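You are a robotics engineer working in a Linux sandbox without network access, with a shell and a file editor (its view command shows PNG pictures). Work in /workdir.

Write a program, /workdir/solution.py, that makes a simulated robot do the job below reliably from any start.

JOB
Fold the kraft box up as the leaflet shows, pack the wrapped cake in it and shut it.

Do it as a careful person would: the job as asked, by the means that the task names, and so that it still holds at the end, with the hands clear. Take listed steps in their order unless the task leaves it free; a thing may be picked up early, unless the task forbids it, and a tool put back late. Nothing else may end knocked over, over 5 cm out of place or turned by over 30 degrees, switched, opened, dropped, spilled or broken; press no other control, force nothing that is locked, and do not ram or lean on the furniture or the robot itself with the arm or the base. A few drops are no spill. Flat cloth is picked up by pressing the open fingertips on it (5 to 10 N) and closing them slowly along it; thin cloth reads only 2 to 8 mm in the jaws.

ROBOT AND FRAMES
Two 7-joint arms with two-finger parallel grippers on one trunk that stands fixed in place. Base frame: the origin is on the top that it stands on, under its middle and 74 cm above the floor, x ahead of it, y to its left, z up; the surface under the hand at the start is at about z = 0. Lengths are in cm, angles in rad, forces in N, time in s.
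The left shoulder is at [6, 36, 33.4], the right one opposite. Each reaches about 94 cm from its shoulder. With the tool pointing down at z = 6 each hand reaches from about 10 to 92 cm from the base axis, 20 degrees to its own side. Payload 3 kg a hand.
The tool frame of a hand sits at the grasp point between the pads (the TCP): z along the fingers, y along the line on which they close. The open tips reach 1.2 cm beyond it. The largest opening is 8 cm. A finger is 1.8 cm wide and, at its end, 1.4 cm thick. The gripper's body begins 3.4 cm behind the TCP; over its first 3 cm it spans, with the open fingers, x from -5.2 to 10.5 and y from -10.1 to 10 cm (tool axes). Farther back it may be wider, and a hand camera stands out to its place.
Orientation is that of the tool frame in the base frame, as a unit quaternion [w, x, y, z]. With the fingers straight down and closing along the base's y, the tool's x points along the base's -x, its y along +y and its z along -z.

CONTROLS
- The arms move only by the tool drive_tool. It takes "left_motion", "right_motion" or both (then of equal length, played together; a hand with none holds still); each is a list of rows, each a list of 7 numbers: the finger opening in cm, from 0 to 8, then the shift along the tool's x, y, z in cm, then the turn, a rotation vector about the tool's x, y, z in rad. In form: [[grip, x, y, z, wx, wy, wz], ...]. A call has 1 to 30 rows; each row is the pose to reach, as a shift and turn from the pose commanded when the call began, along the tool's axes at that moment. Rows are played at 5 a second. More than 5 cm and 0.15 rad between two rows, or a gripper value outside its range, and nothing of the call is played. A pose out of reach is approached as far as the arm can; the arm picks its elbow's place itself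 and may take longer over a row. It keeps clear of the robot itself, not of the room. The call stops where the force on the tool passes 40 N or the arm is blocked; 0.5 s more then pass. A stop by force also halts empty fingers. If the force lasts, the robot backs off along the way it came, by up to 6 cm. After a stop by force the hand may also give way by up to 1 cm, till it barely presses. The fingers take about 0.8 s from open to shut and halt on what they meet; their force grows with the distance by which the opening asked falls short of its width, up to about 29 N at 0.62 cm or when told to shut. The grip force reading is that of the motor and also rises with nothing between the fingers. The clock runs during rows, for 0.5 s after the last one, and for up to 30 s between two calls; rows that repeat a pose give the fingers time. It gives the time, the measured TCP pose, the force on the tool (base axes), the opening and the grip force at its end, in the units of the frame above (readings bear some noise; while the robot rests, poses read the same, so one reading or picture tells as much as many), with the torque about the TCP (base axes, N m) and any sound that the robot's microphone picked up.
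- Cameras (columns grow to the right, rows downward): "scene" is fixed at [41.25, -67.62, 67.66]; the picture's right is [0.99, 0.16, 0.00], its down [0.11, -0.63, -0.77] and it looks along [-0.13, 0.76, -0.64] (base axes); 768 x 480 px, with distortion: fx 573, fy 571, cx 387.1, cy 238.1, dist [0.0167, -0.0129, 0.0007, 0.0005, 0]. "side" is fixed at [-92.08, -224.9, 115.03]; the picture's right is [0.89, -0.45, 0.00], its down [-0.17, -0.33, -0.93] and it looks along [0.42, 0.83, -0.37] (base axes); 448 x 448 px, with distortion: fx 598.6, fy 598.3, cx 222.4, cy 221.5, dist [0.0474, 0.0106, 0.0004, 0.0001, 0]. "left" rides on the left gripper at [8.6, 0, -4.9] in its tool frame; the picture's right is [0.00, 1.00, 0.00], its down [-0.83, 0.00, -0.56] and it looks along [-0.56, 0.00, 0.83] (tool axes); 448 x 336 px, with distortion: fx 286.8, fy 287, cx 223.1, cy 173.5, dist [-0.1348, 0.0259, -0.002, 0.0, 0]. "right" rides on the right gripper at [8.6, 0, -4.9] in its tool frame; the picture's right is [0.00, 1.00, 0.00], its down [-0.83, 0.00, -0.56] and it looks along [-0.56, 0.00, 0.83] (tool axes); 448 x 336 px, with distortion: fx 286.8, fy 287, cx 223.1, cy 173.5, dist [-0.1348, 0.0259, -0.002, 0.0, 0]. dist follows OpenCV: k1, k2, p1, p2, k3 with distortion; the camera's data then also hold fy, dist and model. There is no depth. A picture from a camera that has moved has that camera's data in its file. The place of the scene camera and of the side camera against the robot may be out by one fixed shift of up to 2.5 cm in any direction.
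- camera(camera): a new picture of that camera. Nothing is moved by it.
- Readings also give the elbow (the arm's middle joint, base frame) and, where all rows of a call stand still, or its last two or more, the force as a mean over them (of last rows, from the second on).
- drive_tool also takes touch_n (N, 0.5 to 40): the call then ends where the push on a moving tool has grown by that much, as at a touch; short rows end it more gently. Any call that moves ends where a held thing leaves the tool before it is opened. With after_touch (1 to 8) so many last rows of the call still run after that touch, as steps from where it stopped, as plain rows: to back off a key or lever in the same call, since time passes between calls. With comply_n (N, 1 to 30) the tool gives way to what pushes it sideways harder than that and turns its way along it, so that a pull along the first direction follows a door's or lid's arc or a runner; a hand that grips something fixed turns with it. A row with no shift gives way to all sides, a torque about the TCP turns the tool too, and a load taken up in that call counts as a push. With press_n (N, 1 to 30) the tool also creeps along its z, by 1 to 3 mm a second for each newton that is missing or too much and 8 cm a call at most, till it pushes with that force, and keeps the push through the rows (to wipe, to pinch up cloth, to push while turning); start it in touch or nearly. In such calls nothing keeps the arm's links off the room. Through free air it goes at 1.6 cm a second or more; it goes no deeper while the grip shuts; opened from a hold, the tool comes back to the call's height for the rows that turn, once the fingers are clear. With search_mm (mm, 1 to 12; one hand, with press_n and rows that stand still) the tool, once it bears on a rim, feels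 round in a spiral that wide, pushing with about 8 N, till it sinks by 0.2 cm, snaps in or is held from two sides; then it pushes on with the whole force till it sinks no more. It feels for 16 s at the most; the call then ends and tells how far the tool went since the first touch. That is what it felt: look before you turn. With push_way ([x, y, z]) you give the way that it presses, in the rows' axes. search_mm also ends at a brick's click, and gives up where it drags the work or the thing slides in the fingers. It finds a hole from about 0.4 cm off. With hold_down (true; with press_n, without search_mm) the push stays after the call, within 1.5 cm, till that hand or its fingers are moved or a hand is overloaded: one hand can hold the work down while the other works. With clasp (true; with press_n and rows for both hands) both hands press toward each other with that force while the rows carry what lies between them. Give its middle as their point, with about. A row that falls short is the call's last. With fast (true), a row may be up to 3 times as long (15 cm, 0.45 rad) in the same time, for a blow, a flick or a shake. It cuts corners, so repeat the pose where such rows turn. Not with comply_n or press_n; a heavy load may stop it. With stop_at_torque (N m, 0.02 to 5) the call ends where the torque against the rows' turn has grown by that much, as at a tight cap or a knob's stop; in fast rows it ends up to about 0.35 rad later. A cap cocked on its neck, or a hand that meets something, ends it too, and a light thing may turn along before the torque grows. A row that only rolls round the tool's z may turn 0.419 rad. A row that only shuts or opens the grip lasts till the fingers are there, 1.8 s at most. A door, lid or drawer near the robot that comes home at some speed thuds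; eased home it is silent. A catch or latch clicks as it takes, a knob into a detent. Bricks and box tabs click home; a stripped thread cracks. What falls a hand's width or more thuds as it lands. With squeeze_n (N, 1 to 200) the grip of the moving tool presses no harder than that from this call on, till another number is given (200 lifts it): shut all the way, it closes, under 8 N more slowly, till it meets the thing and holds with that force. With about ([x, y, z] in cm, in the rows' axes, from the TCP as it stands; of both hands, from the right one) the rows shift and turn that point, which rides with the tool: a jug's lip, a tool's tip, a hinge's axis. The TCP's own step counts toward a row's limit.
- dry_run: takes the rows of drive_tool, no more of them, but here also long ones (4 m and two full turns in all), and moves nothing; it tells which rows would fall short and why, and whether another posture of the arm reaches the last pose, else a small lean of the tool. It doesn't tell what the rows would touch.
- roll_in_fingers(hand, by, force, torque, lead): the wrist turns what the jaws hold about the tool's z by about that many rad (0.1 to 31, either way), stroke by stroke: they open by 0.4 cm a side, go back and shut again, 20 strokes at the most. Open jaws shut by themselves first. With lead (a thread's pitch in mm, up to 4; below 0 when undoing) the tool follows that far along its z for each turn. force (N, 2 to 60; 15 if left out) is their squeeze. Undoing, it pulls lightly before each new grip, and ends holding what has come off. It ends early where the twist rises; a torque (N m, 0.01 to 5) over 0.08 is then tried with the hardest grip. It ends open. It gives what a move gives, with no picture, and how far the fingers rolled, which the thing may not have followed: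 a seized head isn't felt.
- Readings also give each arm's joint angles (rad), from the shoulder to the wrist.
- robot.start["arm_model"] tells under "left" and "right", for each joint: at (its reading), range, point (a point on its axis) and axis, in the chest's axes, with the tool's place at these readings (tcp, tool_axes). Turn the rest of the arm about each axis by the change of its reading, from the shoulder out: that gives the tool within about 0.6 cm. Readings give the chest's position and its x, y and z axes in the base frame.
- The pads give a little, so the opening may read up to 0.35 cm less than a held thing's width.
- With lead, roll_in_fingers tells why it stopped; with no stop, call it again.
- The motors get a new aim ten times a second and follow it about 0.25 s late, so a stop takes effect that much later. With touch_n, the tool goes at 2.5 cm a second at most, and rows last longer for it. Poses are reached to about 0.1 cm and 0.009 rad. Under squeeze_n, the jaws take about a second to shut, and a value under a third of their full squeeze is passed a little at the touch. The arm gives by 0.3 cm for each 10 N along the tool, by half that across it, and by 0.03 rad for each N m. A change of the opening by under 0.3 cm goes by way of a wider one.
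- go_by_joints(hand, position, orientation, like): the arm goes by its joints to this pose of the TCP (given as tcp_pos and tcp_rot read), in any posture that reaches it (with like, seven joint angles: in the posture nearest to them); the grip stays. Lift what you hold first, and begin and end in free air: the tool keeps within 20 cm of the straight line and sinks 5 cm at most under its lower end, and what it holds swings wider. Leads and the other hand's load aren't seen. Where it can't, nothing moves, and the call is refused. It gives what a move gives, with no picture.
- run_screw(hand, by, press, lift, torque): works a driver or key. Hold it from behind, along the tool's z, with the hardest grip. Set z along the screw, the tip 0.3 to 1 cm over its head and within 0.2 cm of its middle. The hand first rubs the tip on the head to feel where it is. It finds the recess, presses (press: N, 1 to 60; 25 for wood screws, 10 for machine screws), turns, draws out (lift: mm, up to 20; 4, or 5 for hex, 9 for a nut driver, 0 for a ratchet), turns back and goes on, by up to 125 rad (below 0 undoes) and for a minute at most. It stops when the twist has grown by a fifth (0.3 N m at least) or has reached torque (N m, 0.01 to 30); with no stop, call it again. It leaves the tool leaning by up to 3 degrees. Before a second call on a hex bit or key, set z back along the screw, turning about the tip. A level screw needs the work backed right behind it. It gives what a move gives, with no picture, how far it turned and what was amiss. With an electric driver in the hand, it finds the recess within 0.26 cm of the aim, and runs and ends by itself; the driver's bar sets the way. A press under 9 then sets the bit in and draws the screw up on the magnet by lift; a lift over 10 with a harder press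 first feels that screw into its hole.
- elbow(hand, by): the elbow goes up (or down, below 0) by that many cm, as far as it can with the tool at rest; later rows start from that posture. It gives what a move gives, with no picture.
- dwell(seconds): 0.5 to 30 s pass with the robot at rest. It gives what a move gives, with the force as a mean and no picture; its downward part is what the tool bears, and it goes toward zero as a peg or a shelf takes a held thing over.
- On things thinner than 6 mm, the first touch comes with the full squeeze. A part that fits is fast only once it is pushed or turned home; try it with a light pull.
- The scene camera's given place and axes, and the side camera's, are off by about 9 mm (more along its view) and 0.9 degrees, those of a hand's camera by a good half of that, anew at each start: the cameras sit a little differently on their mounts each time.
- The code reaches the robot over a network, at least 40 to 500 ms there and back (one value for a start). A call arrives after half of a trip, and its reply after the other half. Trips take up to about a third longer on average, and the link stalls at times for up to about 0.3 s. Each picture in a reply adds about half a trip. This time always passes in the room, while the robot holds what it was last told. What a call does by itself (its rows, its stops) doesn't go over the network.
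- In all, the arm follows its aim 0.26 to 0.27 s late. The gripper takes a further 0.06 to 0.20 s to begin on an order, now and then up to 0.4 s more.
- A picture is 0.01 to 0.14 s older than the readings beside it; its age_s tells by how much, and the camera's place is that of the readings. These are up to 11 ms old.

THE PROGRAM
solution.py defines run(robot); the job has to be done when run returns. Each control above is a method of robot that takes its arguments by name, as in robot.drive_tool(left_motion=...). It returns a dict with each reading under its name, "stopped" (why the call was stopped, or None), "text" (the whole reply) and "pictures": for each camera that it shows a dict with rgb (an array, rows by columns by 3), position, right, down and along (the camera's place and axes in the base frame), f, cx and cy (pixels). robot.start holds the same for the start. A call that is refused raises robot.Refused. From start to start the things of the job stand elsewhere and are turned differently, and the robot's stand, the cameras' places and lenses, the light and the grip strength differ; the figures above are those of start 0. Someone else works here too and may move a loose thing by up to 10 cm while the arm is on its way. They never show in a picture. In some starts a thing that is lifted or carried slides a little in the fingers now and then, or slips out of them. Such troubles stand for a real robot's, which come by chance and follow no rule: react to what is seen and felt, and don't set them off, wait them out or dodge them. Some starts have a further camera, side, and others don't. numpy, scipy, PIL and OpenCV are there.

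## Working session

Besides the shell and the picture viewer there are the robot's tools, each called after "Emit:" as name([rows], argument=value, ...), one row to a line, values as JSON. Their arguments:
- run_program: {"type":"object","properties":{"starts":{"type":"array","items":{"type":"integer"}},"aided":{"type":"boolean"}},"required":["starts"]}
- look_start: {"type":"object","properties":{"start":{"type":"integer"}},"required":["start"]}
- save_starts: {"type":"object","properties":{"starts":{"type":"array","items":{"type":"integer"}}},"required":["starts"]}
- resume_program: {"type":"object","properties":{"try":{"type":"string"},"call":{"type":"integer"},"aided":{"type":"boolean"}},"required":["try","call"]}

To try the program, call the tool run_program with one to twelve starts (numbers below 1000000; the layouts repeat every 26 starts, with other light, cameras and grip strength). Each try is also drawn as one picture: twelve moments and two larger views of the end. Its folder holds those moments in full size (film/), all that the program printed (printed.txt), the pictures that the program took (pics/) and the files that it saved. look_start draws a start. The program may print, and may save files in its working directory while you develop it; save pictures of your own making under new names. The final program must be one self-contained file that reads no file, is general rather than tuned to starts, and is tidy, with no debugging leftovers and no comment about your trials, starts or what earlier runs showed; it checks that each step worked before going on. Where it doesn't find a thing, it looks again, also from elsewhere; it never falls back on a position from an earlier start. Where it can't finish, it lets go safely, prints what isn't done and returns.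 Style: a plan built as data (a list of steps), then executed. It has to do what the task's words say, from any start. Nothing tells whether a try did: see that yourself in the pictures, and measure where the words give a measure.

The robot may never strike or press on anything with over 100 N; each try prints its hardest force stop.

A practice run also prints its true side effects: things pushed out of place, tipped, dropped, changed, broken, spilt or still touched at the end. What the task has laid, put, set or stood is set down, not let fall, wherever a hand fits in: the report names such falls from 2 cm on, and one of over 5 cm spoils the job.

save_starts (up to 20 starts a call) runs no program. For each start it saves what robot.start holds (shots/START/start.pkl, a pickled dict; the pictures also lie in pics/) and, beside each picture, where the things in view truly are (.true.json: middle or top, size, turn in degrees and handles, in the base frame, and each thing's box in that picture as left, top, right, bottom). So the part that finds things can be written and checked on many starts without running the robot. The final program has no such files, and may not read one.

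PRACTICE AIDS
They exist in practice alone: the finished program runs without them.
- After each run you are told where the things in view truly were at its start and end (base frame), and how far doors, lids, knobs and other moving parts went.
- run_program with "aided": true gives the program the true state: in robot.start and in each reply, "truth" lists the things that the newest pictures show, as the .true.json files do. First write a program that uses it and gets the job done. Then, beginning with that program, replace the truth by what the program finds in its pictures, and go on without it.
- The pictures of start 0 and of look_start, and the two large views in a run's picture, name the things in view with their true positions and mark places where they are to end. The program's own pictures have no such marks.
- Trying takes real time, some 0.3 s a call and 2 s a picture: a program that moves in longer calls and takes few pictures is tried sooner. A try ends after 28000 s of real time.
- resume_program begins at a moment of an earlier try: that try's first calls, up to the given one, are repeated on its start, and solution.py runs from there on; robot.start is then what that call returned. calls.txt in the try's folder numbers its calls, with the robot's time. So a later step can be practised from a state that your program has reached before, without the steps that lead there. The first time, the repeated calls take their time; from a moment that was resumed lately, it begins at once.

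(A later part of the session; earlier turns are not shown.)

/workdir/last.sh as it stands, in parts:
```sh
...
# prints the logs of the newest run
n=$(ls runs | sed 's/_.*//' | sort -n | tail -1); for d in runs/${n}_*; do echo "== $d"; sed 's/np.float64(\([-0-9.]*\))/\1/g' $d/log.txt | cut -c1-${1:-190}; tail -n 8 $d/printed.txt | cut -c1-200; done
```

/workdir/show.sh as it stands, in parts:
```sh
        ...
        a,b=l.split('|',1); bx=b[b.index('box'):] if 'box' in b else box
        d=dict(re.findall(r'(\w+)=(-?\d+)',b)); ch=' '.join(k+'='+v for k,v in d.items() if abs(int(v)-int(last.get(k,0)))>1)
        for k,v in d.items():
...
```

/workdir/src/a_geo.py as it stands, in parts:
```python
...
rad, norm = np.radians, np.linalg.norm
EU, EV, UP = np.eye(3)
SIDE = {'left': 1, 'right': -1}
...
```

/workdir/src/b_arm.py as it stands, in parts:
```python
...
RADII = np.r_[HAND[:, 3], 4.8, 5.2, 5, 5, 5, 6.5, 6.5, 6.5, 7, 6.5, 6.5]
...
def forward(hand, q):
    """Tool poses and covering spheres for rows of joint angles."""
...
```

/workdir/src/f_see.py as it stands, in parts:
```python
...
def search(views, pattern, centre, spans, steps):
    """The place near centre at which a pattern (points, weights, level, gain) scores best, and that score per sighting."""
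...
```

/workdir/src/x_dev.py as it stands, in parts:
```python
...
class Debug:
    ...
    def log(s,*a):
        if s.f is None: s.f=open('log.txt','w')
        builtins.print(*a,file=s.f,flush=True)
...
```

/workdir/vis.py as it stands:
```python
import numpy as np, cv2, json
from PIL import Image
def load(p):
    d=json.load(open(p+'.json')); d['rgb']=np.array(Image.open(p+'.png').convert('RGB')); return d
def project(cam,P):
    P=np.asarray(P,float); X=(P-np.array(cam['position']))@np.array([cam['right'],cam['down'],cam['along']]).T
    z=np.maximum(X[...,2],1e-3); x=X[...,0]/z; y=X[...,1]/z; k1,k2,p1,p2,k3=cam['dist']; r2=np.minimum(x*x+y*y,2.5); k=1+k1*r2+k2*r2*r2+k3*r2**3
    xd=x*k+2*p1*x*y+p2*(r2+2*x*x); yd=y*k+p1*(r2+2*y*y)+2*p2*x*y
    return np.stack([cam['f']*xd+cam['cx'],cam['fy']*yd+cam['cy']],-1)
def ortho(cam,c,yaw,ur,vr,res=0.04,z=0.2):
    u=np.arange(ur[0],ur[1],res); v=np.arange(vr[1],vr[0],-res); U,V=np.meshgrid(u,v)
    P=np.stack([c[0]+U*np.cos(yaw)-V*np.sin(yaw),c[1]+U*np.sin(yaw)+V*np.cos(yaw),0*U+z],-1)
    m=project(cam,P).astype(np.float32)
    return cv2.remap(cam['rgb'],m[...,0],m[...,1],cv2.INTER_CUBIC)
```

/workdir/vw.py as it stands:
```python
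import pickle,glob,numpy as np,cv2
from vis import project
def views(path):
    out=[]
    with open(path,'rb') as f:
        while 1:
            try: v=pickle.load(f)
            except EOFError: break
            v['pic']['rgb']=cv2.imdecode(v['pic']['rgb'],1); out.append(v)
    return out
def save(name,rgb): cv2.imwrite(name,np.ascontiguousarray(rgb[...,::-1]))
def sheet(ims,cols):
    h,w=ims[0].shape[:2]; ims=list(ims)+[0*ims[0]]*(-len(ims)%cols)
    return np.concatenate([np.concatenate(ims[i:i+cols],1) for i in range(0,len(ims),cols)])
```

Emit:
run_program(starts=[26,27,28,31,36,40,45,50], aided=true)

```text
start 26: the program ran to its end; ended at 41 s after 25 calls; force stops 0; side effects: none; picture: runs/062_start26/film.png
truly, at the start (base frame, cm): kraft box middle [13.4, 13.0, 0.1], turned -93.0 degrees; wrapped cake middle [21.4, -25.2, 2.7], turned 12.0 degrees; kraft box inside top [13.8, 13.0, 0.2], turned -93.0 degrees; box leaflet middle [60.4, 10.8, 13.3], turned -88.0 degrees; kraft box left lid wing middle [33.2, 22.5, 0.1], turned to 0.0 degrees (shut 90.0, open 0.0); kraft box tuck flap middle [41.9, 11.6, 0.1], turned to -0.0 degrees (shut 90.0, open 0.0); kraft box lid middle [32.6, 12.0, 0.1], turned to -0.0 degrees (shut 90.0, open 0.0); kraft box left back ear middle [23.4, 23.6, 0.1], turned to 0.0 degrees (shut 90.0, open 0.0); kraft box right lid wing middle [32.2, 1.5, 0.1], turned to 0.0 degrees (shut 90.0, open 0.0); kraft box back wall middle [23.1, 12.5, 0.1], turned to -0.0 degrees (shut 90.0, open 0.0); kraft box left inner wall middle [14.3, 32.8, 0.1], turned to 0.0 degrees (shut 90.0, open 0.0)
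truly, at the end (base frame, cm): kraft box middle [13.4, 13.0, 0.1], turned -93.0 degrees; wrapped cake middle [21.4, -25.2, 2.7], turned 12.0 degrees; kraft box inside top [13.8, 13.0, 0.2], turned -93.0 degrees; kraft box left inner wall middle [14.3, 32.8, 0.1], turned to 0.0 degrees (shut 90.0, open 0.0); kraft box left lid wing middle [33.2, 22.5, 0.1], turned to 0.0 degrees (shut 90.0, open 0.0); kraft box left back ear middle [23.4, 23.6, 0.1], turned to 0.0 degrees (shut 90.0, open 0.0); kraft box left wall top middle [14.1, 29.0, 0.1], turned to 0.0 degrees (shut 90.0, open 0.0)
truly, parts that move: kraft box left lid wing turns from 90 (shut) to 0 (open) degrees: 0 at the start, 0 to 0 on the way, 0 at the end; kraft box tuck flap turns from 90 (shut) to 0 (open) degrees: -0 at the start, -0 to -0 on the way, -0 at the end; kraft box lid turns from 90 (shut) to 0 (open) degrees: -0 at the start, -0 to -0 on the way, -0 at the end; kraft box left back ear turns from 90 (shut) to 0 (open) degrees: 0 at the start, 0 to 0 on the way, 0 at the end; kraft box right lid wing turns from 90 (shut) to 0 (open) degrees: 0 at the start, 0 to 0 on the way, 0 at the end; kraft box back wall turns from 90 (shut) to 0 (open) degrees: -0 at the start, -0 to -0 on the way, -0 at the end; kraft box left inner wall turns from 90 (shut) to 0 (open) degrees: 0 at the start, 0 to 0 on the way, 0 at the end; kraft box left wall top turns from 90 (shut) to 0 (open) degrees: 0 at the start, 0 to 0 on the way, 0 at the end

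start 27: the program ran to its end; ended at 1254 s after 541 calls; force stops 0; side effects: none; picture: runs/062_start27/film.png
truly, at the start (base frame, cm): kraft box middle [18.3, -20.4, 0.1], turned -99.0 degrees; wrapped cake middle [15.3, -58.3, 2.7], turned 89.0 degrees; kraft box inside top [18.7, -20.4, 0.2], turned -99.0 degrees; box leaflet middle [57.8, -8.9, 13.3], turned -77.0 degrees; red t-shirt middle [9.0, -89.3, 1.1]; kraft box left lid wing middle [39.1, -13.1, 0.1], turned to 0.0 degrees (shut 90.0, open 0.0); cake tray middle [15.3, -58.3, 0.6], turned 89.0 degrees; kraft box tuck flap middle [46.5, -25.0, 0.1], turned to -0.0 degrees (shut 90.0, open 0.0); kraft box left back ear middle [29.5, -11.0, 0.1], turned to 0.0 degrees (shut 90.0, open 0.0); yellow t-shirt middle [30.0, -89.3, 1.1]; kraft box lid middle [37.3, -23.5, 0.1], turned to -0.0 degrees (shut 90.0, open 0.0); kraft box left inner wall middle [21.4, -0.8, 0.1], turned to 0.0 degrees (shut 90.0, open 0.0); kraft box back wall middle [27.8, -21.9, 0.1], turned to -0.0 degrees (shut 90.0, open 0.0); kraft box left wall top middle [20.8, -4.6, 0.1], turned to 0.0 degrees (shut 90.0, open 0.0); kraft box left outer wall middle [20.2, -8.3, 0.1], turned to -0.0 degrees (shut 90.0, open 0.0); kraft box right lid wing middle [35.7, -33.8, 0.1], turned to 0.0 degrees (shut 90.0, open 0.0)
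truly, at the end (base frame, cm): kraft box middle [27.2, 10.0, 0.1], turned -148.0 degrees; wrapped cake middle [26.9, 10.3, 2.5], turned 122.0 degrees; kraft box inside top [27.4, 9.6, 0.2], turned -148.0 degrees; cake tray middle [15.3, -58.3, 0.6], turned 89.0 degrees; kraft box left wall top middle [34.3, 14.4, 7.3], turned to 87.2 degrees (shut 90.0, open 0.0); kraft box left front ear middle [32.5, 17.2, 3.5], turned to 89.6 degrees (shut 90.0, open 0.0)
truly, parts that move: kraft box left lid wing turns from 90 (shut) to 0 (open) degrees: 0 at the start, -13.7 to 160.6 on the way, 92.9 at the end; kraft box tuck flap turns from 90 (shut) to 0 (open) degrees: -0 at the start, -0 to 109 on the way, 82.9 at the end; kraft box left back ear turns from 90 (shut) to 0 (open) degrees: 0 at the start, -3.6 to 129.1 on the way, 89.5 at the end; kraft box lid turns from 90 (shut) to 0 (open) degrees: -0 at the start, -137 to 96.4 on the way, 96.3 at the end; kraft box left inner wall turns from 90 (shut) to 0 (open) degrees: 0 at the start, 0 to 109 on the way, 92.2 at the end; kraft box back wall turns from 90 (shut) to 0 (open) degrees: -0 at the start, -0.1 to 140.6 on the way, 85.7 at the end; kraft box left wall top turns from 90 (shut) to 0 (open) degrees: 0 at the start, 0 to 91.2 on the way, 87.2 at the end; kraft box left outer wall turns from 90 (shut) to 0 (open) degrees: -0 at the start, -1.7 to 90.4 on the way, 89.6 at the end

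start 28: the program ran to its end; ended at 153 s after 74 calls; force stops 1, the hardest at 56 N; side effects: none; picture: runs/062_start28/film.png
truly, at the start (base frame, cm): kraft box middle [11.3, -17.8, 0.1], turned 115.0 degrees; wrapped cake middle [11.5, 18.1, 2.7], turned 95.0 degrees; kraft box inside top [10.9, -18.0, 0.2], turned 115.0 degrees
truly, at the end (base frame, cm): kraft box middle [21.5, -14.0, 0.1], turned 115.0 degrees; wrapped cake middle [11.5, 18.1, 2.7], turned 95.0 degrees; kraft box inside top [21.1, -14.1, 0.2], turned 115.0 degrees; kraft box front wall middle [30.3, -9.9, 0.1], turned to 0.1 degrees (shut 90.0, open 0.0); kraft box left front ear middle [34.8, -20.1, 0.1], turned to 0.0 degrees (shut 90.0, open 0.0); kraft box right front ear middle [25.6, 0.1, 0.1], turned to 0.0 degrees (shut 90.0, open 0.0); kraft box back wall middle [12.7, -18.0, 0.1], turned to 0.0 degrees (shut 90.0, open 0.0); kraft box right back ear middle [8.2, -7.9, 0.1], turned to 0.1 degrees (shut 90.0, open 0.0); kraft box left outer wall middle [26.6, -25.1, 0.1], turned to -0.0 degrees (shut 90.0, open 0.0); kraft box right outer wall middle [16.4, -2.9, 0.1], turned to 0.0 degrees (shut 90.0, open 0.0); kraft box lid middle [4.0, -22.0, 0.1], turned to -0.0 degrees (shut 90.0, open 0.0); kraft box right lid wing middle [-0.5, -12.5, 0.1], turned to 0.0 degrees (shut 90.0, open 0.0); kraft box left wall top middle [28.2, -28.5, 0.1], turned to -0.0 degrees (shut 90.0, open 0.0); kraft box right wall top middle [14.8, 0.6, 0.1], turned to -0.0 degrees (shut 90.0, open 0.0); kraft box left back ear middle [17.4, -28.0, 0.1], turned to 0.1 degrees (shut 90.0, open 0.0); kraft box left lid wing middle [8.3, -31.6, 0.1], turned to 0.0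 degrees (shut 90.0, open 0.0)
truly, parts that move: kraft box left inner wall turns from 90 (shut) to 0 (open) degrees: 0 at the start, 0 to 0 on the way, 0 at the end; kraft box left wall top turns from 90 (shut) to 0 (open) degrees: 0 at the start, 0 to 0 on the way, -0 at the end; kraft box left outer wall turns from 90 (shut) to 0 (open) degrees: -0 at the start, -0 to -0 on the way, -0 at the end; kraft box left front ear turns from 90 (shut) to 0 (open) degrees: -0 at the start, -0 to -0 on the way, 0 at the end; kraft box right front ear turns from 90 (shut) to 0 (open) degrees: -0 at the start, -0 to -0 on the way, 0 at the end; kraft box front wall turns from 90 (shut) to 0 (open) degrees: 0 at the start, 0 to 0.1 on the way, 0.1 at the end; kraft box right outer wall turns from 90 (shut) to 0 (open) degrees: 0 at the start, 0 to 0 on the way, 0 at the end; kraft box right wall top turns from 90 (shut) to 0 (open) degrees: 0 at the start, 0 to 0 on the way, -0 at the end

start 31: the program ran to its end; ended at 838 s after 362 calls; force stops 0; side effects: kraft flap is still touched; picture: runs/062_start31/film.png
truly, at the start (base frame, cm): kraft box middle [13.3, 17.0, 0.1], turned 72.0 degrees; wrapped cake middle [15.7, 59.2, 2.7], turned -117.0 degrees; kraft box inside top [12.9, 17.2, 0.2], turned 72.0 degrees; red t-shirt middle [16.0, 84.3, 1.1]; yellow t-shirt middle [-5.0, 84.3, 1.1]; cake tray middle [15.7, 59.2, 0.6], turned -117.0 degrees
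truly, at the end (base frame, cm): kraft box middle [19.5, 3.8, 0.1], turned -139.0 degrees; wrapped cake middle [15.7, 59.2, 2.7], turned -117.0 degrees; kraft box inside top [19.8, 3.5, 0.2], turned -139.0 degrees; kraft box tuck flap middle [32.7, -11.3, 10.8], turned to 65.4 degrees (shut 90.0, open 0.0); kraft box lid middle [28.0, -5.9, 7.5], turned to -81.7 degrees (shut 90.0, open 0.0); kraft box left lid wing middle [35.9, 0.9, 7.0], turned to -11.2 degrees (shut 90.0, open 0.0); kraft box back wall middle [23.8, -1.1, 3.7], turned to 84.2 degrees (shut 90.0, open 0.0); kraft box right lid wing middle [20.1, -12.8, 7.0], turned to -10.6 degrees (shut 90.0, open 0.0); kraft box left back ear middle [28.8, 6.8, 3.8], turned to 76.3 degrees (shut 90.0, open 0.0); kraft box right back ear middle [15.7, -4.5, 3.8], turned to 89.5 degrees (shut 90.0, open 0.0); kraft box right wall top middle [13.2, -1.7, 7.3], turned to 86.4 degrees (shut 90.0, open 0.0); kraft box left outer wall middle [28.7, 11.8, 0.1], turned to 0.1 degrees (shut 90.0, open 0.0); kraft box right inner wall middle [13.4, -1.5, 3.8], turned to 93.0 degrees (shut 90.0, open 0.0); kraft box right outer wall middle [13.1, -1.9, 3.7], turned to 89.6 degrees (shut 90.0, open 0.0); kraft box left front ear middle [23.7, 12.4, 3.8], turned to 80.2 degrees (shut 90.0, open 0.0); kraft box left wall top middle [31.6, 14.3, 0.1], turned to 0.6 degrees (shut 90.0, open 0.0)
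truly, parts that move: kraft box right inner wall turns from 90 (shut) to 0 (open) degrees: 0 at the start, -0.1 to 111 on the way, 93 at the end; kraft box right wall top turns from 90 (shut) to 0 (open) degrees: 0 at the start, -0.1 to 87.5 on the way, 86.4 at the end; kraft box right front ear turns from 90 (shut) to 0 (open) degrees: -0 at the start, -29.5 to 140 on the way, 89.5 at the end; kraft box right outer wall turns from 90 (shut) to 0 (open) degrees: 0 at the start, -1 to 90.3 on the way, 89.6 at the end; kraft box front wall turns from 90 (shut) to 0 (open) degrees: 0 at the start, 0 to 153.1 on the way, 84.3 at the end; kraft box left front ear turns from 90 (shut) to 0 (open) degrees: -0 at the start, -29.5 to 139.7 on the way, 80.2 at the end; kraft box left wall top turns from 90 (shut) to 0 (open) degrees: 0 at the start, 0 to 2 on the way, 0.6 at the end; kraft box left outer wall turns from 90 (shut) to 0 (open) degrees: -0 at the start, -0.5 to 5.6 on the way, 0.1 at the end

start 36: the program ran to its end; ended at 36 s after 25 calls; force stops 0; side effects: none; picture: runs/062_start36/film.png
truly, at the start (base frame, cm): kraft box middle [9.9, -14.8, 0.1], turned 87.0 degrees; wrapped cake middle [0.3, 20.0, 2.7], turned -116.0 degrees; kraft box inside top [9.5, -14.7, 0.2], turned 87.0 degrees
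truly, at the end (base frame, cm): kraft box middle [9.9, -14.8, 0.1], turned 87.0 degrees; wrapped cake middle [0.3, 20.0, 2.7], turned -116.0 degrees; kraft box inside top [9.5, -14.7, 0.2], turned 87.0 degrees; red t-shirt middle [11.0, 54.3, 1.1]
truly, parts that move: kraft box left front ear turns from 90 (shut) to 0 (open) degrees: -0 at the start, -0 to -0 on the way, -0 at the end; kraft box left inner wall turns from 90 (shut) to 0 (open) degrees: 0 at the start, 0 to 0 on the way, 0 at the end; kraft box right front ear turns from 90 (shut) to 0 (open) degrees: -0 at the start, -0 to -0 on the way, -0 at the end; kraft box right inner wall turns from 90 (shut) to 0 (open) degrees: 0 at the start, 0 to 0 on the way, 0 at the end; kraft box right wall top turns from 90 (shut) to 0 (open) degrees: 0 at the start, 0 to 0 on the way, 0 at the end; kraft box right outer wall turns from 90 (shut) to 0 (open) degrees: 0 at the start, 0 to 0 on the way, 0 at the end; kraft box front wall turns from 90 (shut) to 0 (open) degrees: 0 at the start, 0 to 0 on the way, 0 at the end

start 40: the program ran to its end; ended at 807 s after 372 calls; force stops 0; side effects: kraft flap is still touched; picture: runs/062_start40/film.png
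truly, at the start (base frame, cm): kraft box middle [10.5, 17.8, 0.1], turned -57.0 degrees; wrapped cake middle [15.6, -18.3, 2.7], turned 125.0 degrees; kraft box inside top [10.9, 18.0, 0.2], turned -57.0 degrees; box leaflet middle [54.1, 15.6, 13.3], turned -86.0 degrees; kraft box tuck flap middle [34.5, 33.3, 0.1], turned to -0.0 degrees (shut 90.0, open 0.0); kraft box left lid wing middle [21.1, 37.1, 0.1], turned to 0.0 degrees (shut 90.0, open 0.0); kraft box lid middle [26.7, 28.2, 0.1], turned to -0.0 degrees (shut 90.0, open 0.0); kraft box right lid wing middle [32.5, 19.5, 0.1], turned to 0.0 degrees (shut 90.0, open 0.0)
truly, at the end (base frame, cm): kraft box middle [19.1, 4.3, 0.1], turned -134.0 degrees; wrapped cake middle [16.4, -21.9, 2.7], turned 107.0 degrees; kraft box inside top [19.4, 4.0, 0.2], turned -134.0 degrees; kraft box tuck flap middle [33.5, -9.6, 10.8], turned to 65.6 degrees (shut 90.0, open 0.0); kraft box lid middle [28.4, -4.6, 7.5], turned to -81.8 degrees (shut 90.0, open 0.0); kraft box right lid wing middle [21.1, -12.2, 7.5], turned to -1.0 degrees (shut 90.0, open 0.0); kraft box left lid wing middle [35.7, 2.8, 6.9], turned to -12.3 degrees (shut 90.0, open 0.0); kraft box back wall middle [23.8, -0.2, 3.7], turned to 84.2 degrees (shut 90.0, open 0.0); kraft box right back ear middle [16.0, -4.3, 3.8], turned to 89.5 degrees (shut 90.0, open 0.0); kraft box left back ear middle [28.0, 8.1, 3.8], turned to 77.7 degrees (shut 90.0, open 0.0); kraft box right wall top middle [13.3, -1.8, 7.3], turned to 87.3 degrees (shut 90.0, open 0.0); kraft box right inner wall middle [13.5, -1.6, 3.8], turned to 92.1 degrees (shut 90.0, open 0.0); kraft box right outer wall middle [13.2, -1.9, 3.7], turned to 89.6 degrees (shut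 90.0, open 0.0); cake tray middle [16.4, -22.0, 0.6], turned 107.0 degrees; kraft box left outer wall middle [27.6, 13.1, 0.1], turned to 0.1 degrees (shut 90.0, open 0.0); kraft box right front ear middle [10.6, 0.8, 3.8], turned to 89.5 degrees (shut 90.0, open 0.0)
truly, parts that move: kraft box tuck flap turns from 90 (shut) to 0 (open) degrees: -0 at the start, -0 to 111.7 on the way, 65.6 at the end; kraft box left lid wing turns from 90 (shut) to 0 (open) degrees: 0 at the start, -33.4 to 16 on the way, -12.3 at the end; kraft box lid turns from 90 (shut) to 0 (open) degrees: -0 at the start, -138.6 to 7.8 on the way, -81.8 at the end; kraft box right lid wing turns from 90 (shut) to 0 (open) degrees: 0 at the start, -8.9 to 0.4 on the way, -1 at the end; kraft box left back ear turns from 90 (shut) to 0 (open) degrees: 0 at the start, -4.9 to 135 on the way, 77.7 at the end; kraft box right back ear turns from 90 (shut) to 0 (open) degrees: 0 at the start, -4.9 to 129.3 on the way, 89.5 at the end; kraft box right wall top turns from 90 (shut) to 0 (open) degrees: 0 at the start, -0.2 to 88.3 on the way, 87.3 at the end; kraft box back wall turns from 90 (shut) to 0 (open) degrees: -0 at the start, -0.1 to 141.8 on the way, 84.2 at the end

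start 45: the program ran to its end; ended at 813 s after 383 calls; force stops 1, the hardest at 46 N; side effects: kraft flap is still touched; kraft left side is still touched; kraft left inner is still touched; kraft left roll is still touched; picture: runs/062_start45/film.png
truly, at the start (base frame, cm): kraft box middle [12.6, -16.9, 0.1], turned 56.0 degrees; wrapped cake middle [20.5, 22.7, 2.7], turned 5.0 degrees; kraft box inside top [12.2, -16.7, 0.2], turned 56.0 degrees; kraft box left front ear middle [14.4, -31.5, 0.1], turned to -0.0 degrees (shut 90.0, open 0.0); kraft box front wall middle [20.6, -22.3, 0.1], turned to 0.0 degrees (shut 90.0, open 0.0)
truly, at the end (base frame, cm): kraft box middle [22.9, -25.8, 0.2], turned -141.0 degrees; wrapped cake middle [20.5, 22.7, 2.7], turned 5.0 degrees; kraft box inside top [23.1, -26.1, 0.3], turned -141.0 degrees; kraft box left inner wall middle [29.3, -20.6, 4.0], turned to 120.4 degrees (shut 90.0, open 0.0); kraft box left outer wall middle [29.6, -20.4, 3.7], turned to 90.2 degrees (shut 90.0, open 0.0); kraft box left wall top middle [29.5, -20.5, 7.4], turned to 59.4 degrees (shut 90.0, open 0.0); kraft box left front ear middle [27.0, -17.6, 3.9], turned to 89.8 degrees (shut 90.0, open 0.0); kraft box left back ear middle [31.8, -23.5, 3.9], turned to 89.8 degrees (shut 90.0, open 0.0); kraft box tuck flap middle [35.0, -40.3, 15.2], turned to 51.5 degrees (shut 90.0, open 0.0); kraft box front wall middle [18.8, -20.7, 3.8], turned to 83.0 degrees (shut 90.0, open 0.0); kraft box back wall middle [27.1, -30.8, 3.8], turned to 83.0 degrees (shut 90.0, open 0.0); kraft box lid middle [30.9, -35.4, 9.7], turned to -60.1 degrees (shut 90.0, open 0.0); kraft box left lid wing middle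 [39.1, -28.9, 9.3], turned to -5.2 degrees (shut 90.0, open 0.0); kraft box right front ear middle [13.7, -28.3, 4.1], turned to 81.4 degrees (shut 90.0, open 0.0); kraft box right lid wing middle [22.8, -42.1, 9.9], turned to -1.1 degrees (shut 90.0, open 0.0); kraft box right back ear middle [18.4, -34.5, 4.1], turned to 74.8 degrees (shut 90.0, open 0.0)
truly, parts that move: kraft box left front ear turns from 90 (shut) to 0 (open) degrees: -0 at the start, -27.6 to 139.8 on the way, 89.8 at the end; kraft box front wall turns from 90 (shut) to 0 (open) degrees: 0 at the start, 0 to 152.8 on the way, 83 at the end; kraft box right inner wall turns from 90 (shut) to 0 (open) degrees: 0 at the start, 0 to 0 on the way, -0 at the end; kraft box right back ear turns from 90 (shut) to 0 (open) degrees: 0 at the start, -4.6 to 129.6 on the way, 74.8 at the end; kraft box right lid wing turns from 90 (shut) to 0 (open) degrees: 0 at the start, -14.4 to 0.3 on the way, -1.1 at the end; kraft box right front ear turns from 90 (shut) to 0 (open) degrees: -0 at the start, -27.6 to 140.3 on the way, 81.4 at the end; kraft box right wall top turns from 90 (shut) to 0 (open) degrees: 0 at the start, 0 to 0 on the way, 0 at the end; kraft box right outer wall turns from 90 (shut) to 0 (open) degrees: 0 at the start, -0.1 to 9.4 on the way, 6.5 at the end

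start 50: the program ran to its end; ended at 243 s after 110 calls; force stops 0; side effects: none; picture: runs/062_start50/film.png
truly, at the start (base frame, cm): kraft box middle [2.2, 19.7, 0.1], turned -118.0 degrees; wrapped cake middle [1.3, -17.2, 2.7], turned 12.0 degrees; kraft box inside top [2.5, 19.6, 0.2], turned -118.0 degrees; box leaflet middle [46.6, 12.3, 13.3], turned -86.0 degrees; kraft box tuck flap middle [27.2, 6.1, 0.1], turned to -0.0 degrees (shut 90.0, open 0.0); kraft box left lid wing middle [24.2, 19.7, 0.1], turned to 0.0 degrees (shut 90.0, open 0.0); kraft box lid middle [19.1, 10.5, 0.1], turned to -0.0 degrees (shut 90.0, open 0.0); kraft box left inner wall middle [11.6, 37.2, 0.1], turned to 0.0 degrees (shut 90.0, open 0.0); kraft box left back ear middle [15.8, 24.9, 0.1], turned to 0.0 degrees (shut 90.0, open 0.0); kraft box right lid wing middle [14.2, 1.3, 0.1], turned to 0.0 degrees (shut 90.0, open 0.0)
truly, at the end (base frame, cm): kraft box middle [6.0, 27.8, 0.1], turned 82.0 degrees; wrapped cake middle [1.3, -17.2, 2.7], turned 12.0 degrees; kraft box inside top [5.6, 27.8, 0.2], turned 82.0 degrees; kraft box tuck flap middle [-20.6, 31.4, 3.0], turned to 61.0 degrees (shut 90.0, open 0.0); kraft box right lid wing middle [-11.8, 40.8, 0.1], turned to 0.6 degrees (shut 90.0, open 0.0); kraft box lid middle [-13.1, 30.4, 0.1], turned to -0.0 degrees (shut 90.0, open 0.0); kraft box right back ear middle [-2.0, 40.0, 0.1], turned to 0.2 degrees (shut 90.0, open 0.0); kraft box left lid wing middle [-14.6, 20.0, 0.1], turned to 0.3 degrees (shut 90.0, open 0.0); kraft box back wall middle [-3.6, 29.1, 0.1], turned to -0.0 degrees (shut 90.0, open 0.0); yellow t-shirt middle [15.0, -54.3, 1.1]; kraft box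 left back ear middle [-5.0, 18.1, 0.1], turned to 0.4 degrees (shut 90.0, open 0.0); kraft box right outer wall middle [7.6, 39.9, 0.1], turned to 0.1 degrees (shut 90.0, open 0.0); kraft box right wall top middle [8.2, 43.6, 0.1], turned to 0.0 degrees (shut 90.0, open 0.0); kraft box right inner wall middle [8.7, 47.4, 0.1], turned to 0.0 degrees (shut 90.0, open 0.0)
truly, parts that move: kraft box tuck flap turns from 90 (shut) to 0 (open) degrees: -0 at the start, -0 to 108.3 on the way, 61 at the end; kraft box left lid wing turns from 90 (shut) to 0 (open) degrees: 0 at the start, 0 to 0.3 on the way, 0.3 at the end; kraft box lid turns from 90 (shut) to 0 (open) degrees: -0 at the start, -0.1 to 0.2 on the way, -0 at the end; kraft box left inner wall turns from 90 (shut) to 0 (open) degrees: 0 at the start, 0 to 0 on the way, 0 at the end; kraft box left back ear turns from 90 (shut) to 0 (open) degrees: 0 at the start, 0 to 0.4 on the way, 0.4 at the end; kraft box right lid wing turns from 90 (shut) to 0 (open) degrees: 0 at the start, 0 to 0.6 on the way, 0.6 at the end; kraft box left outer wall turns from 90 (shut) to 0 (open) degrees: -0 at the start, -0 to 0.2 on the way, 0 at the end; kraft box back wall turns from 90 (shut) to 0 (open) degrees: -0 at the start, -0.1 to -0 on the way, -0 at the end
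```

```bash
cd /workdir && cat > sm.py <<'E'
import sys,glob,re,os
# sm.py [run] : failures per start, with the lines before
n=sys.argv[1] if sys.argv[1:] else sorted(os.listdir('runs'))[-1][:3]; ctx=int(sys.argv[2]) if sys.argv[2:] else 1
for d in sorted(glob.glob('runs/%s_*'%n)):
    L=[re.sub(r' q3 .*| +(?= )|np.float64|np.int64','',l.rstrip()) for l in open(d+'/log.txt')]; step=''; print('##',d[9:],len(L),'lines')
    for i,l in enumerate(L):
        if l.startswith('CK'): step=l
        if l.startswith(('FAILED','GAVE','CRASH','DONE','EXCUSED')):
            print(' ',i+1,step,'>',l[:150])
            if l.startswith('CRASH'): print('     ',*L[-5:-1],sep='\n      ')
            elif l.startswith(('FAILED','GAVE UP ')) and l!='GAVE UP':
                for k in L[max(0,i-ctx):i]:
                    if not k.startswith('FAILED'): print('       ',k[:190])
        elif '!!' in l and re.search('leant|struck|knock|thud|touch(ed|es)|moved by|Someone',l): print(' ',i+1,step,l[:150])
E
python3 sm.py 062 1
```

```text
## start26 13 lines
  12  > GAVE UP there is no clear way for an arm
         jump refused it found no way there; nothing moved
## start27 415 lines
  228 CK 258 roll_side > FAILED the tabs did not click
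        293 squeezed r [ 8.3 -0.1 4.6] F [ 1. -1. -1.] g=0.66 | B=84 F=84 lbe=75 lfe=81 lw=-2 L=-63 rbe=90 rfe=90 ri=107 rw=-1 ro=90 rt=73 T=56 box [0. 0.1 0. ] t1 t=713
  413 CK 501 shut_lid > DONE
## start28 55 lines
  41 CK 46 lift_flap  !! the right forearm leant on something, up to 10 N
  42 CK 46 lift_flap  !! the right forearm leant on something, up to 12 N
  45 CK 46 lift_flap  !! the left wrist leant on something, up to 63 N
  47 CK 46 lift_flap > FAILED a hand was stopped on its way
         !! stopped in row 2 (left hand): the force on the tool passed its limit at 56 N (the readings are from after the stop) (hand on the other arm); the commanded pose is now the measured one
  48 CK 46 lift_flap  !! the left wrist leant on something, up to 8 N
  50 CK 46 lift_flap  !! the right forearm leant on something, up to 6 N
  54 CK 46 lift_flap > GAVE UP a hand was stopped on its way
         !! left hand out of reach, approached as far as the arm can: row 29 (row 29: the arm would meet the other arm; short by 0.9 cm and 0.14 rad)
## start31 284 lines
  254 CK 305 roll_side > FAILED a hand was stopped on its way
         !! left hand out of reach, approached as far as the arm can: row 16 (row 16: the arm would meet the other arm; short by 2.2 cm and 0.017 rad)
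  268 CK 329 roll_side > FAILED a hand was stopped on its way
         !! left hand out of reach, approached as far as the arm can: row 16 (row 16: the arm would meet the other arm; short by 0.8 cm and 0.0 rad)
  282 CK 343 roll_side > FAILED a hand was stopped on its way
         !! left hand out of reach, approached as far as the arm can: row 16 (row 16: the arm would meet the other arm; short by 1.1 cm and 0.017 rad)
  283 CK 343 roll_side > GAVE UP a hand was stopped on its way
## start36 13 lines
  12  > GAVE UP there is no clear way for an arm
         jump refused it found no way there; nothing moved
## start40 294 lines
  32 CK 45 lift_flap > FAILED a hand was stopped on its way
         !! right hand out of reach, approached as far as the arm can: row 1 (row 1: the arm is stretched; short by 0.5 cm and 0.0 rad)
  264 CK 311 roll_side > FAILED a hand was stopped on its way
         !! left hand out of reach, approached as far as the arm can: row 14 (row 14: the arm would meet the other arm; short by 1.7 cm and 0.017 rad)
  278 CK 337 roll_side > FAILED a hand was stopped on its way
         !! left hand out of reach, approached as far as the arm can: row 13 (row 13: the arm would meet the other arm; short by 3.5 cm and 0.07 rad)
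  292 CK 353 roll_side > FAILED a hand was stopped on its way
         !! left hand out of reach, approached as far as the arm can: row 16 (row 16: the arm would meet the other arm; short by 0.4 cm and 0.0 rad)
  293 CK 353 roll_side > GAVE UP
## start45 317 lines
  62 CK 81 lift_flap > FAILED a hand was stopped on its way
         !! left hand out of reach, approached as far as the arm can: row 2 (row 2: the arm would meet the robot's body; short by 1.0 cm and 0.0 rad)
  237 CK 245 roll_side > FAILED a hand was stopped on its way
         !! stopped in row 2 (left hand): the force on the tool passed its limit at 46 N (the readings are from after the stop); the commanded pose is now the measured one
  276 CK 285 roll_side > FAILED the tabs did not click
        329 squeezed l [-8.3 -0.1 4.6] F [-0. 3. 1.] g=0.60 | B=83 F=83 lbe=90 lfe=90 li=124 lw=-5 lo=90 lt=56 L=-61 rbe=75 rfe=82 rw=-1 T=54 box [-0.1 0.2 -1. ] t1 t=721
  315 CK 338 roll_side > FAILED the tabs did not click
        379 squeezed l [-8.4 -0.1 4.5] F [-0. 1. 1.] g=0.61 | B=83 F=83 lbe=90 lfe=90 li=123 lw=-5 lo=90 lt=57 L=-60 rbe=75 rfe=81 rw=-1 T=52 box [-0.1 0.1 0. ] t1 t=810
  316 CK 338 roll_side > GAVE UP
## start50 73 lines
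  59 CK 79 lift_flap > FAILED there is no clear way for an arm
         travel right stops 0 score 1.6 room 4.1 0
  65 CK 101 lift_flap > FAILED there is no clear way for an arm
         travel right stops 0 score 1.7 room 4.2 0
  71 CK 105 lift_flap > FAILED there is no clear way for an arm
         travel right stops 0 score 1.7 room 4.2 0
  72 CK 105 lift_flap > GAVE UP there is no clear way for an arm
```

```bash
cd /workdir && cat > lg.sh <<'E'
#!/bin/bash
# lg.sh run:start range
sed -n "$2p" runs/${1/:/_start}/log.txt | sed 's/np.float64//g; s/np.int64//g; s/  */ /g; s/\([0-9]\)\.\([] ]\)/\1\2/g; s/ t=[0-9]*//; s/ t0 / /; s/hand out of reach, approached as far as the arm can//' | python3 -c "
import sys,re
last={}
for l in sys.stdin:
    l=l.rstrip()
    if '|' in l:
        a,b=l.split('|',1); bx=b[b.index('box'):] if 'box' in b else b[b.index('q3'):]
        d=dict(re.findall(r'(\w+)=(-?\d+)',b)); ch=' '.join(k+'='+v for k,v in d.items() if abs(int(v)-int(last.get(k,0)))>2)
        for k,v in d.items():
            if abs(int(v)-int(last.get(k,0)))>2: last[k]=v
        l=a+'| '+ch+' '+(bx if '$3' else re.sub(' ?q3.*','',bx))
    print(l[:230])
"
E
chmod +x lg.sh; ./lg.sh 062:26 7,12; ./lg.sh 062:28 14,54 1 | grep -v 'travel.* stops 0'; ./lg.sh 062:50 38,59 | grep -v 'travel.* stops 0'
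```

```text
 travel left stops 1 score 0.4 room 2.9 10
 travel left stops 3 score -0.8 room 1.7 99
 travel right stops 1 score 0.2 room 2.7 13
 travel right stops 0 score 0.2 room 2.7 0
 jump refused it found no way there; nothing moved
GAVE UP there is no clear way for an arm
 travel right stops 1 score -1.2 room 1.3 131
 map_room leaflet 0.60 tray 0.62
 calib 0.93 [0.02 0.04 0.02]
 map_room leaflet 0.59 tray 0.69
room [ -46 -107] [85 98] [-46 31] {'leaflet': [-34.4, -16.9, 94.4], 'tray': [11.4, 18.0, -84.7], 'cake': [11.4, 18.0, -84.7], 0: [5.5, 55.5, 0.0]}
CK 46 lift_flap
== right ('front', 0, 1, -50, 1, 10) spare 1.5 [(('left', (0, 0, 0)), array([ 21., -14., 115]))]
 fits glance *1298/0.56 sd [0.16 0.21 0.45] err [-0.03 0.09 -0.05]
 53 slid l [-0 -0.6 1.7] F [1 2 6] g=0.00 |  box [0.2 0.2 0.6] q3 0.28 -0.00 gap 20.0 real 21.0 dev 1.7 0.1
 fits find 660/0.92 *660/0.92 sd [0.06 0.06 0.17] err [ 0.01 -0.01 0.66]
== right ('front', 0, 1, -50, 1, 10) spare 1.1 []
 fits glance *1273/0.81 sd [0.13 0.18 0.5 ] err [-0.15 -0.11 0.25]
 61 enter l [-0.5 4.6 8.6] F [ 0 -0 -0] g=2.99 |  box [0 0 0] q3 -0.16 -0.00 gap 13.9 real 13.9 dev 0.1 0.1
 64 press l [-0.4 4.7 1.5] F [ 5 -1 14] g=3.01 |  box [0 0 0] q3 -0.16 -0.00 gap 17.1 real 17.2 dev 0.3 0.1
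 !! the right forearm leant on something, up to 10 N
 !! the right forearm leant on something, up to 12 N
 fits glance *603/0.79 sd [0.08 0.09 0.34] err [-0.04 -0.17 0.53]
 67 enter r [ 0.2 -14.7 8.2] F [-0 -1 -0] g=0.00 |  box [0 0 0] q3 -0.17 0.02 gap 5.5 real 5.6 dev 0.4 0.2
 !! the left wrist leant on something, up to 63 N
 !! stopped in row 2 (left hand): the force on the tool passed its limit at 56 N (the readings are from after the stop) (hand on the other arm); the commanded pose is now the measured one
FAILED a hand was stopped on its way
 !! the left wrist leant on something, up to 8 N
 !! stopped in row 4 (left hand): the arm was blocked (hand on the other arm); the commanded pose is now the measured one
 !! the right forearm leant on something, up to 6 N
 jump refused it found no way there; nothing moved
 !! left : row 29 (row 29: the arm would meet the other arm; short by 0.9 cm and 0.14 rad)
GAVE UP a hand was stopped on its way
 68 settle r [ 3.9 33.2 1.3] F [-0 0 -0] g=0.00 |  box [0 0 0]
 69 go r [ 4 32.7 1.3] F [-1 11 -0] g=0.00 |  box [0 0.1 0.2]
 70 go r [ 3.9 31.1 5.6] F [0 9 5] g=0.00 | T=40 box [-0.1 0.2 0 ]
 71 go r [ 3.9 34.4 6.1] F [-1 1 0] g=0.00 | T=15 box [-0.1 0.2 0 ]
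 72 go r [ 4 25.3 4.5] F [-0 2 1] g=0.00 | T=108 box [-0.1 0.2 0 ]
 73 wait r [ 4 25.3 4.5] F [0 1 1] g=0.00 |  box [-0.1 0.2 0 ]
 74 go r [ 3.8 33.5 9.6] F [ 0 0 -1] g=0.00 | T=61 box [-0.1 0.2 0 ]
 75 go l [ 3.9 14.1 9.1] F [-0 -0 -0] g=2.94 |  box [-0.1 0.2 -0.3]
 travel left stops 1 score -0.3 room 1.9 5
 fits find 601/0.81 600/0.81 *607/0.94 607/0.94 sd [0.07 0.08 0.2 ] err [ 0 0.05 -0.08]
CK 79 lift_flap
== right ('front', -4, -1, 50, -1, 25) spare -0.3 [(('left', ('tuck', 1, 25, -1)), array([ 6., 28., 82])), (('left', ('tuck', -1, 25, -1)), array([16., 16., 82]))]
 fits glance *631/0.92 sd [0.21 0.11 0.39] err [ 0.01 0.04 -0.07]
 85 take1 l [ 4.4 27.7 4.6] F [-0 -1 -0] g=0.18 |  box [0 0 0]
 90 take3 l [ 4.3 27.1 4.8] F [-1 0 4] g=0.18 | T=68 box [0 0 0]
 92 slid l [ 4.3 27.4 4.8] F [-1 2 4] g=0.18 |  box [-0.1 -0.1 -0.3]
 fits find 471/0.92 *471/0.92 sd [0.06 0.1 0.31] err [-0.03 0.02 0.11]
FAILED there is no clear way for an arm
```

```bash
cd /workdir && cat > v5.py <<'E'
from vb import *
from vis import load
ims=[]
for s,c in ((2,'scene'),(24,'scene')):
    st=pickle.load(open(f'shots/{s}/start.pkl','rb')); cam=load(f'shots/{s}/pics/000_{c}'); im=cam['rgb'].copy()
    for h in SIDE:
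        S=forward(h,np.array(st[h+'_joint angles'])[None])[2][0]
        for p,r in zip(S,RADII):
            z=(p-cam['position'])@cam['along']
            if z>25: cv2.circle(im,tuple(map(int,project(cam,p))),int(cam['f']*r/z),(255,0,0) if h=='left' else (0,0,255),1)
    ims.append(im)
save('/tmp/a.png',sheet(ims,2))
V=views('runs/062_start28/views.pkl'); v=V[-1]; print(v['n'],v['tag'])
A={h:forward(h,np.array(v['last'][h+'_joint angles'])[None])[2][0] for h in SIDE}
for h in SIDE: print(h,v['last'][h+'_joint angles'],v['last'][h+'_tcp_pos'])
M=pickle.load(open('runs/062_start28/motions.pkl','rb'))
for n,Q,m,o in M[-5:]:
    print(n,list(m),o)
    for q in Q[-1:]:
        A={h:forward(h,np.array(q[h])[None])[2][0] for h in SIDE}
        d=norm(A['left'][:,None]-A['right'],axis=-1)-RADII[:,None]-RADII; i,j=np.unravel_index(d.argmin(),d.shape); print('   ',np.array(q['left']),np.array(q['right']),'gap %.1f'%d.min(),i,j,A['left'][i],A['right'][j])
E
python3 v5.py; python3 -c "
from PIL import Image; a=Image.open('/workdir/runs/062_start28/film.png'); b=Image.open('/tmp/a.png'); c=Image.new('RGB',(1536,880)); c.paste(b,(0,0)); c.paste(a.crop((0,600,1280,1000)),(0,480)); c.save('/tmp/a.png')"
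```

```text
67 glance
left [1.532, 0.572, -0.171, 2.285, -0.246, 0.19, 1.189] [17.49, -16.34, 1.52]
right [0.752, 0.152, 0.019, 2.7, -0.016, 0.297, -2.784] [34.94, -7.71, 8.22]
66 ['right_motion'] {}
    [ 1.53  0.57 -0.17  2.29 -0.25  0.19  1.19] [ 0.75  0.15  0.02  2.7  -0.02  0.3  -2.78] gap 5.6 19 21 [ 13.64 -14.32  26.15] [ 28.81 -13.83  28.94]
68 ['right_motion'] {}
    [ 1.54  0.57 -0.17  2.29 -0.25  0.2   1.19] [ 0.22  0.24  0.46  2.68 -0.42  0.27 -2.49] gap 7.6 11 12 [19.1  -8.93 10.45] [31.84 -9.35 13.21]
69 ['left_motion'] {'squeeze_n': 200}
    [ 1.54  0.57 -0.17  2.29 -0.25  0.19  1.19] [ 0.22  0.24  0.46  2.68 -0.41  0.27 -2.49] gap 7.5 11 12 [19.2  -8.94 10.42] [31.74 -9.23 13.24]
70 ['right_motion'] {'squeeze_n': 200}
    [ 1.54  0.57 -0.17  2.29 -0.25  0.19  1.19] [ 0.09 -0.03  0.69  2.72  0.04  0.45 -2.82] gap 7.1 19 21 [ 13.53 -14.35  26.22] [ 28.47 -13.76  34.16]
71 ['left_motion'] {}
    [ 1.45 -0.03 -0.05  2.59 -0.48  0.21 -1.16] [ 0.09 -0.03  0.69  2.71  0.04  0.45 -2.81] gap 2.5 15 21 [ 21.24 -10.41  28.58] [ 28.51 -13.72  34.16]
```

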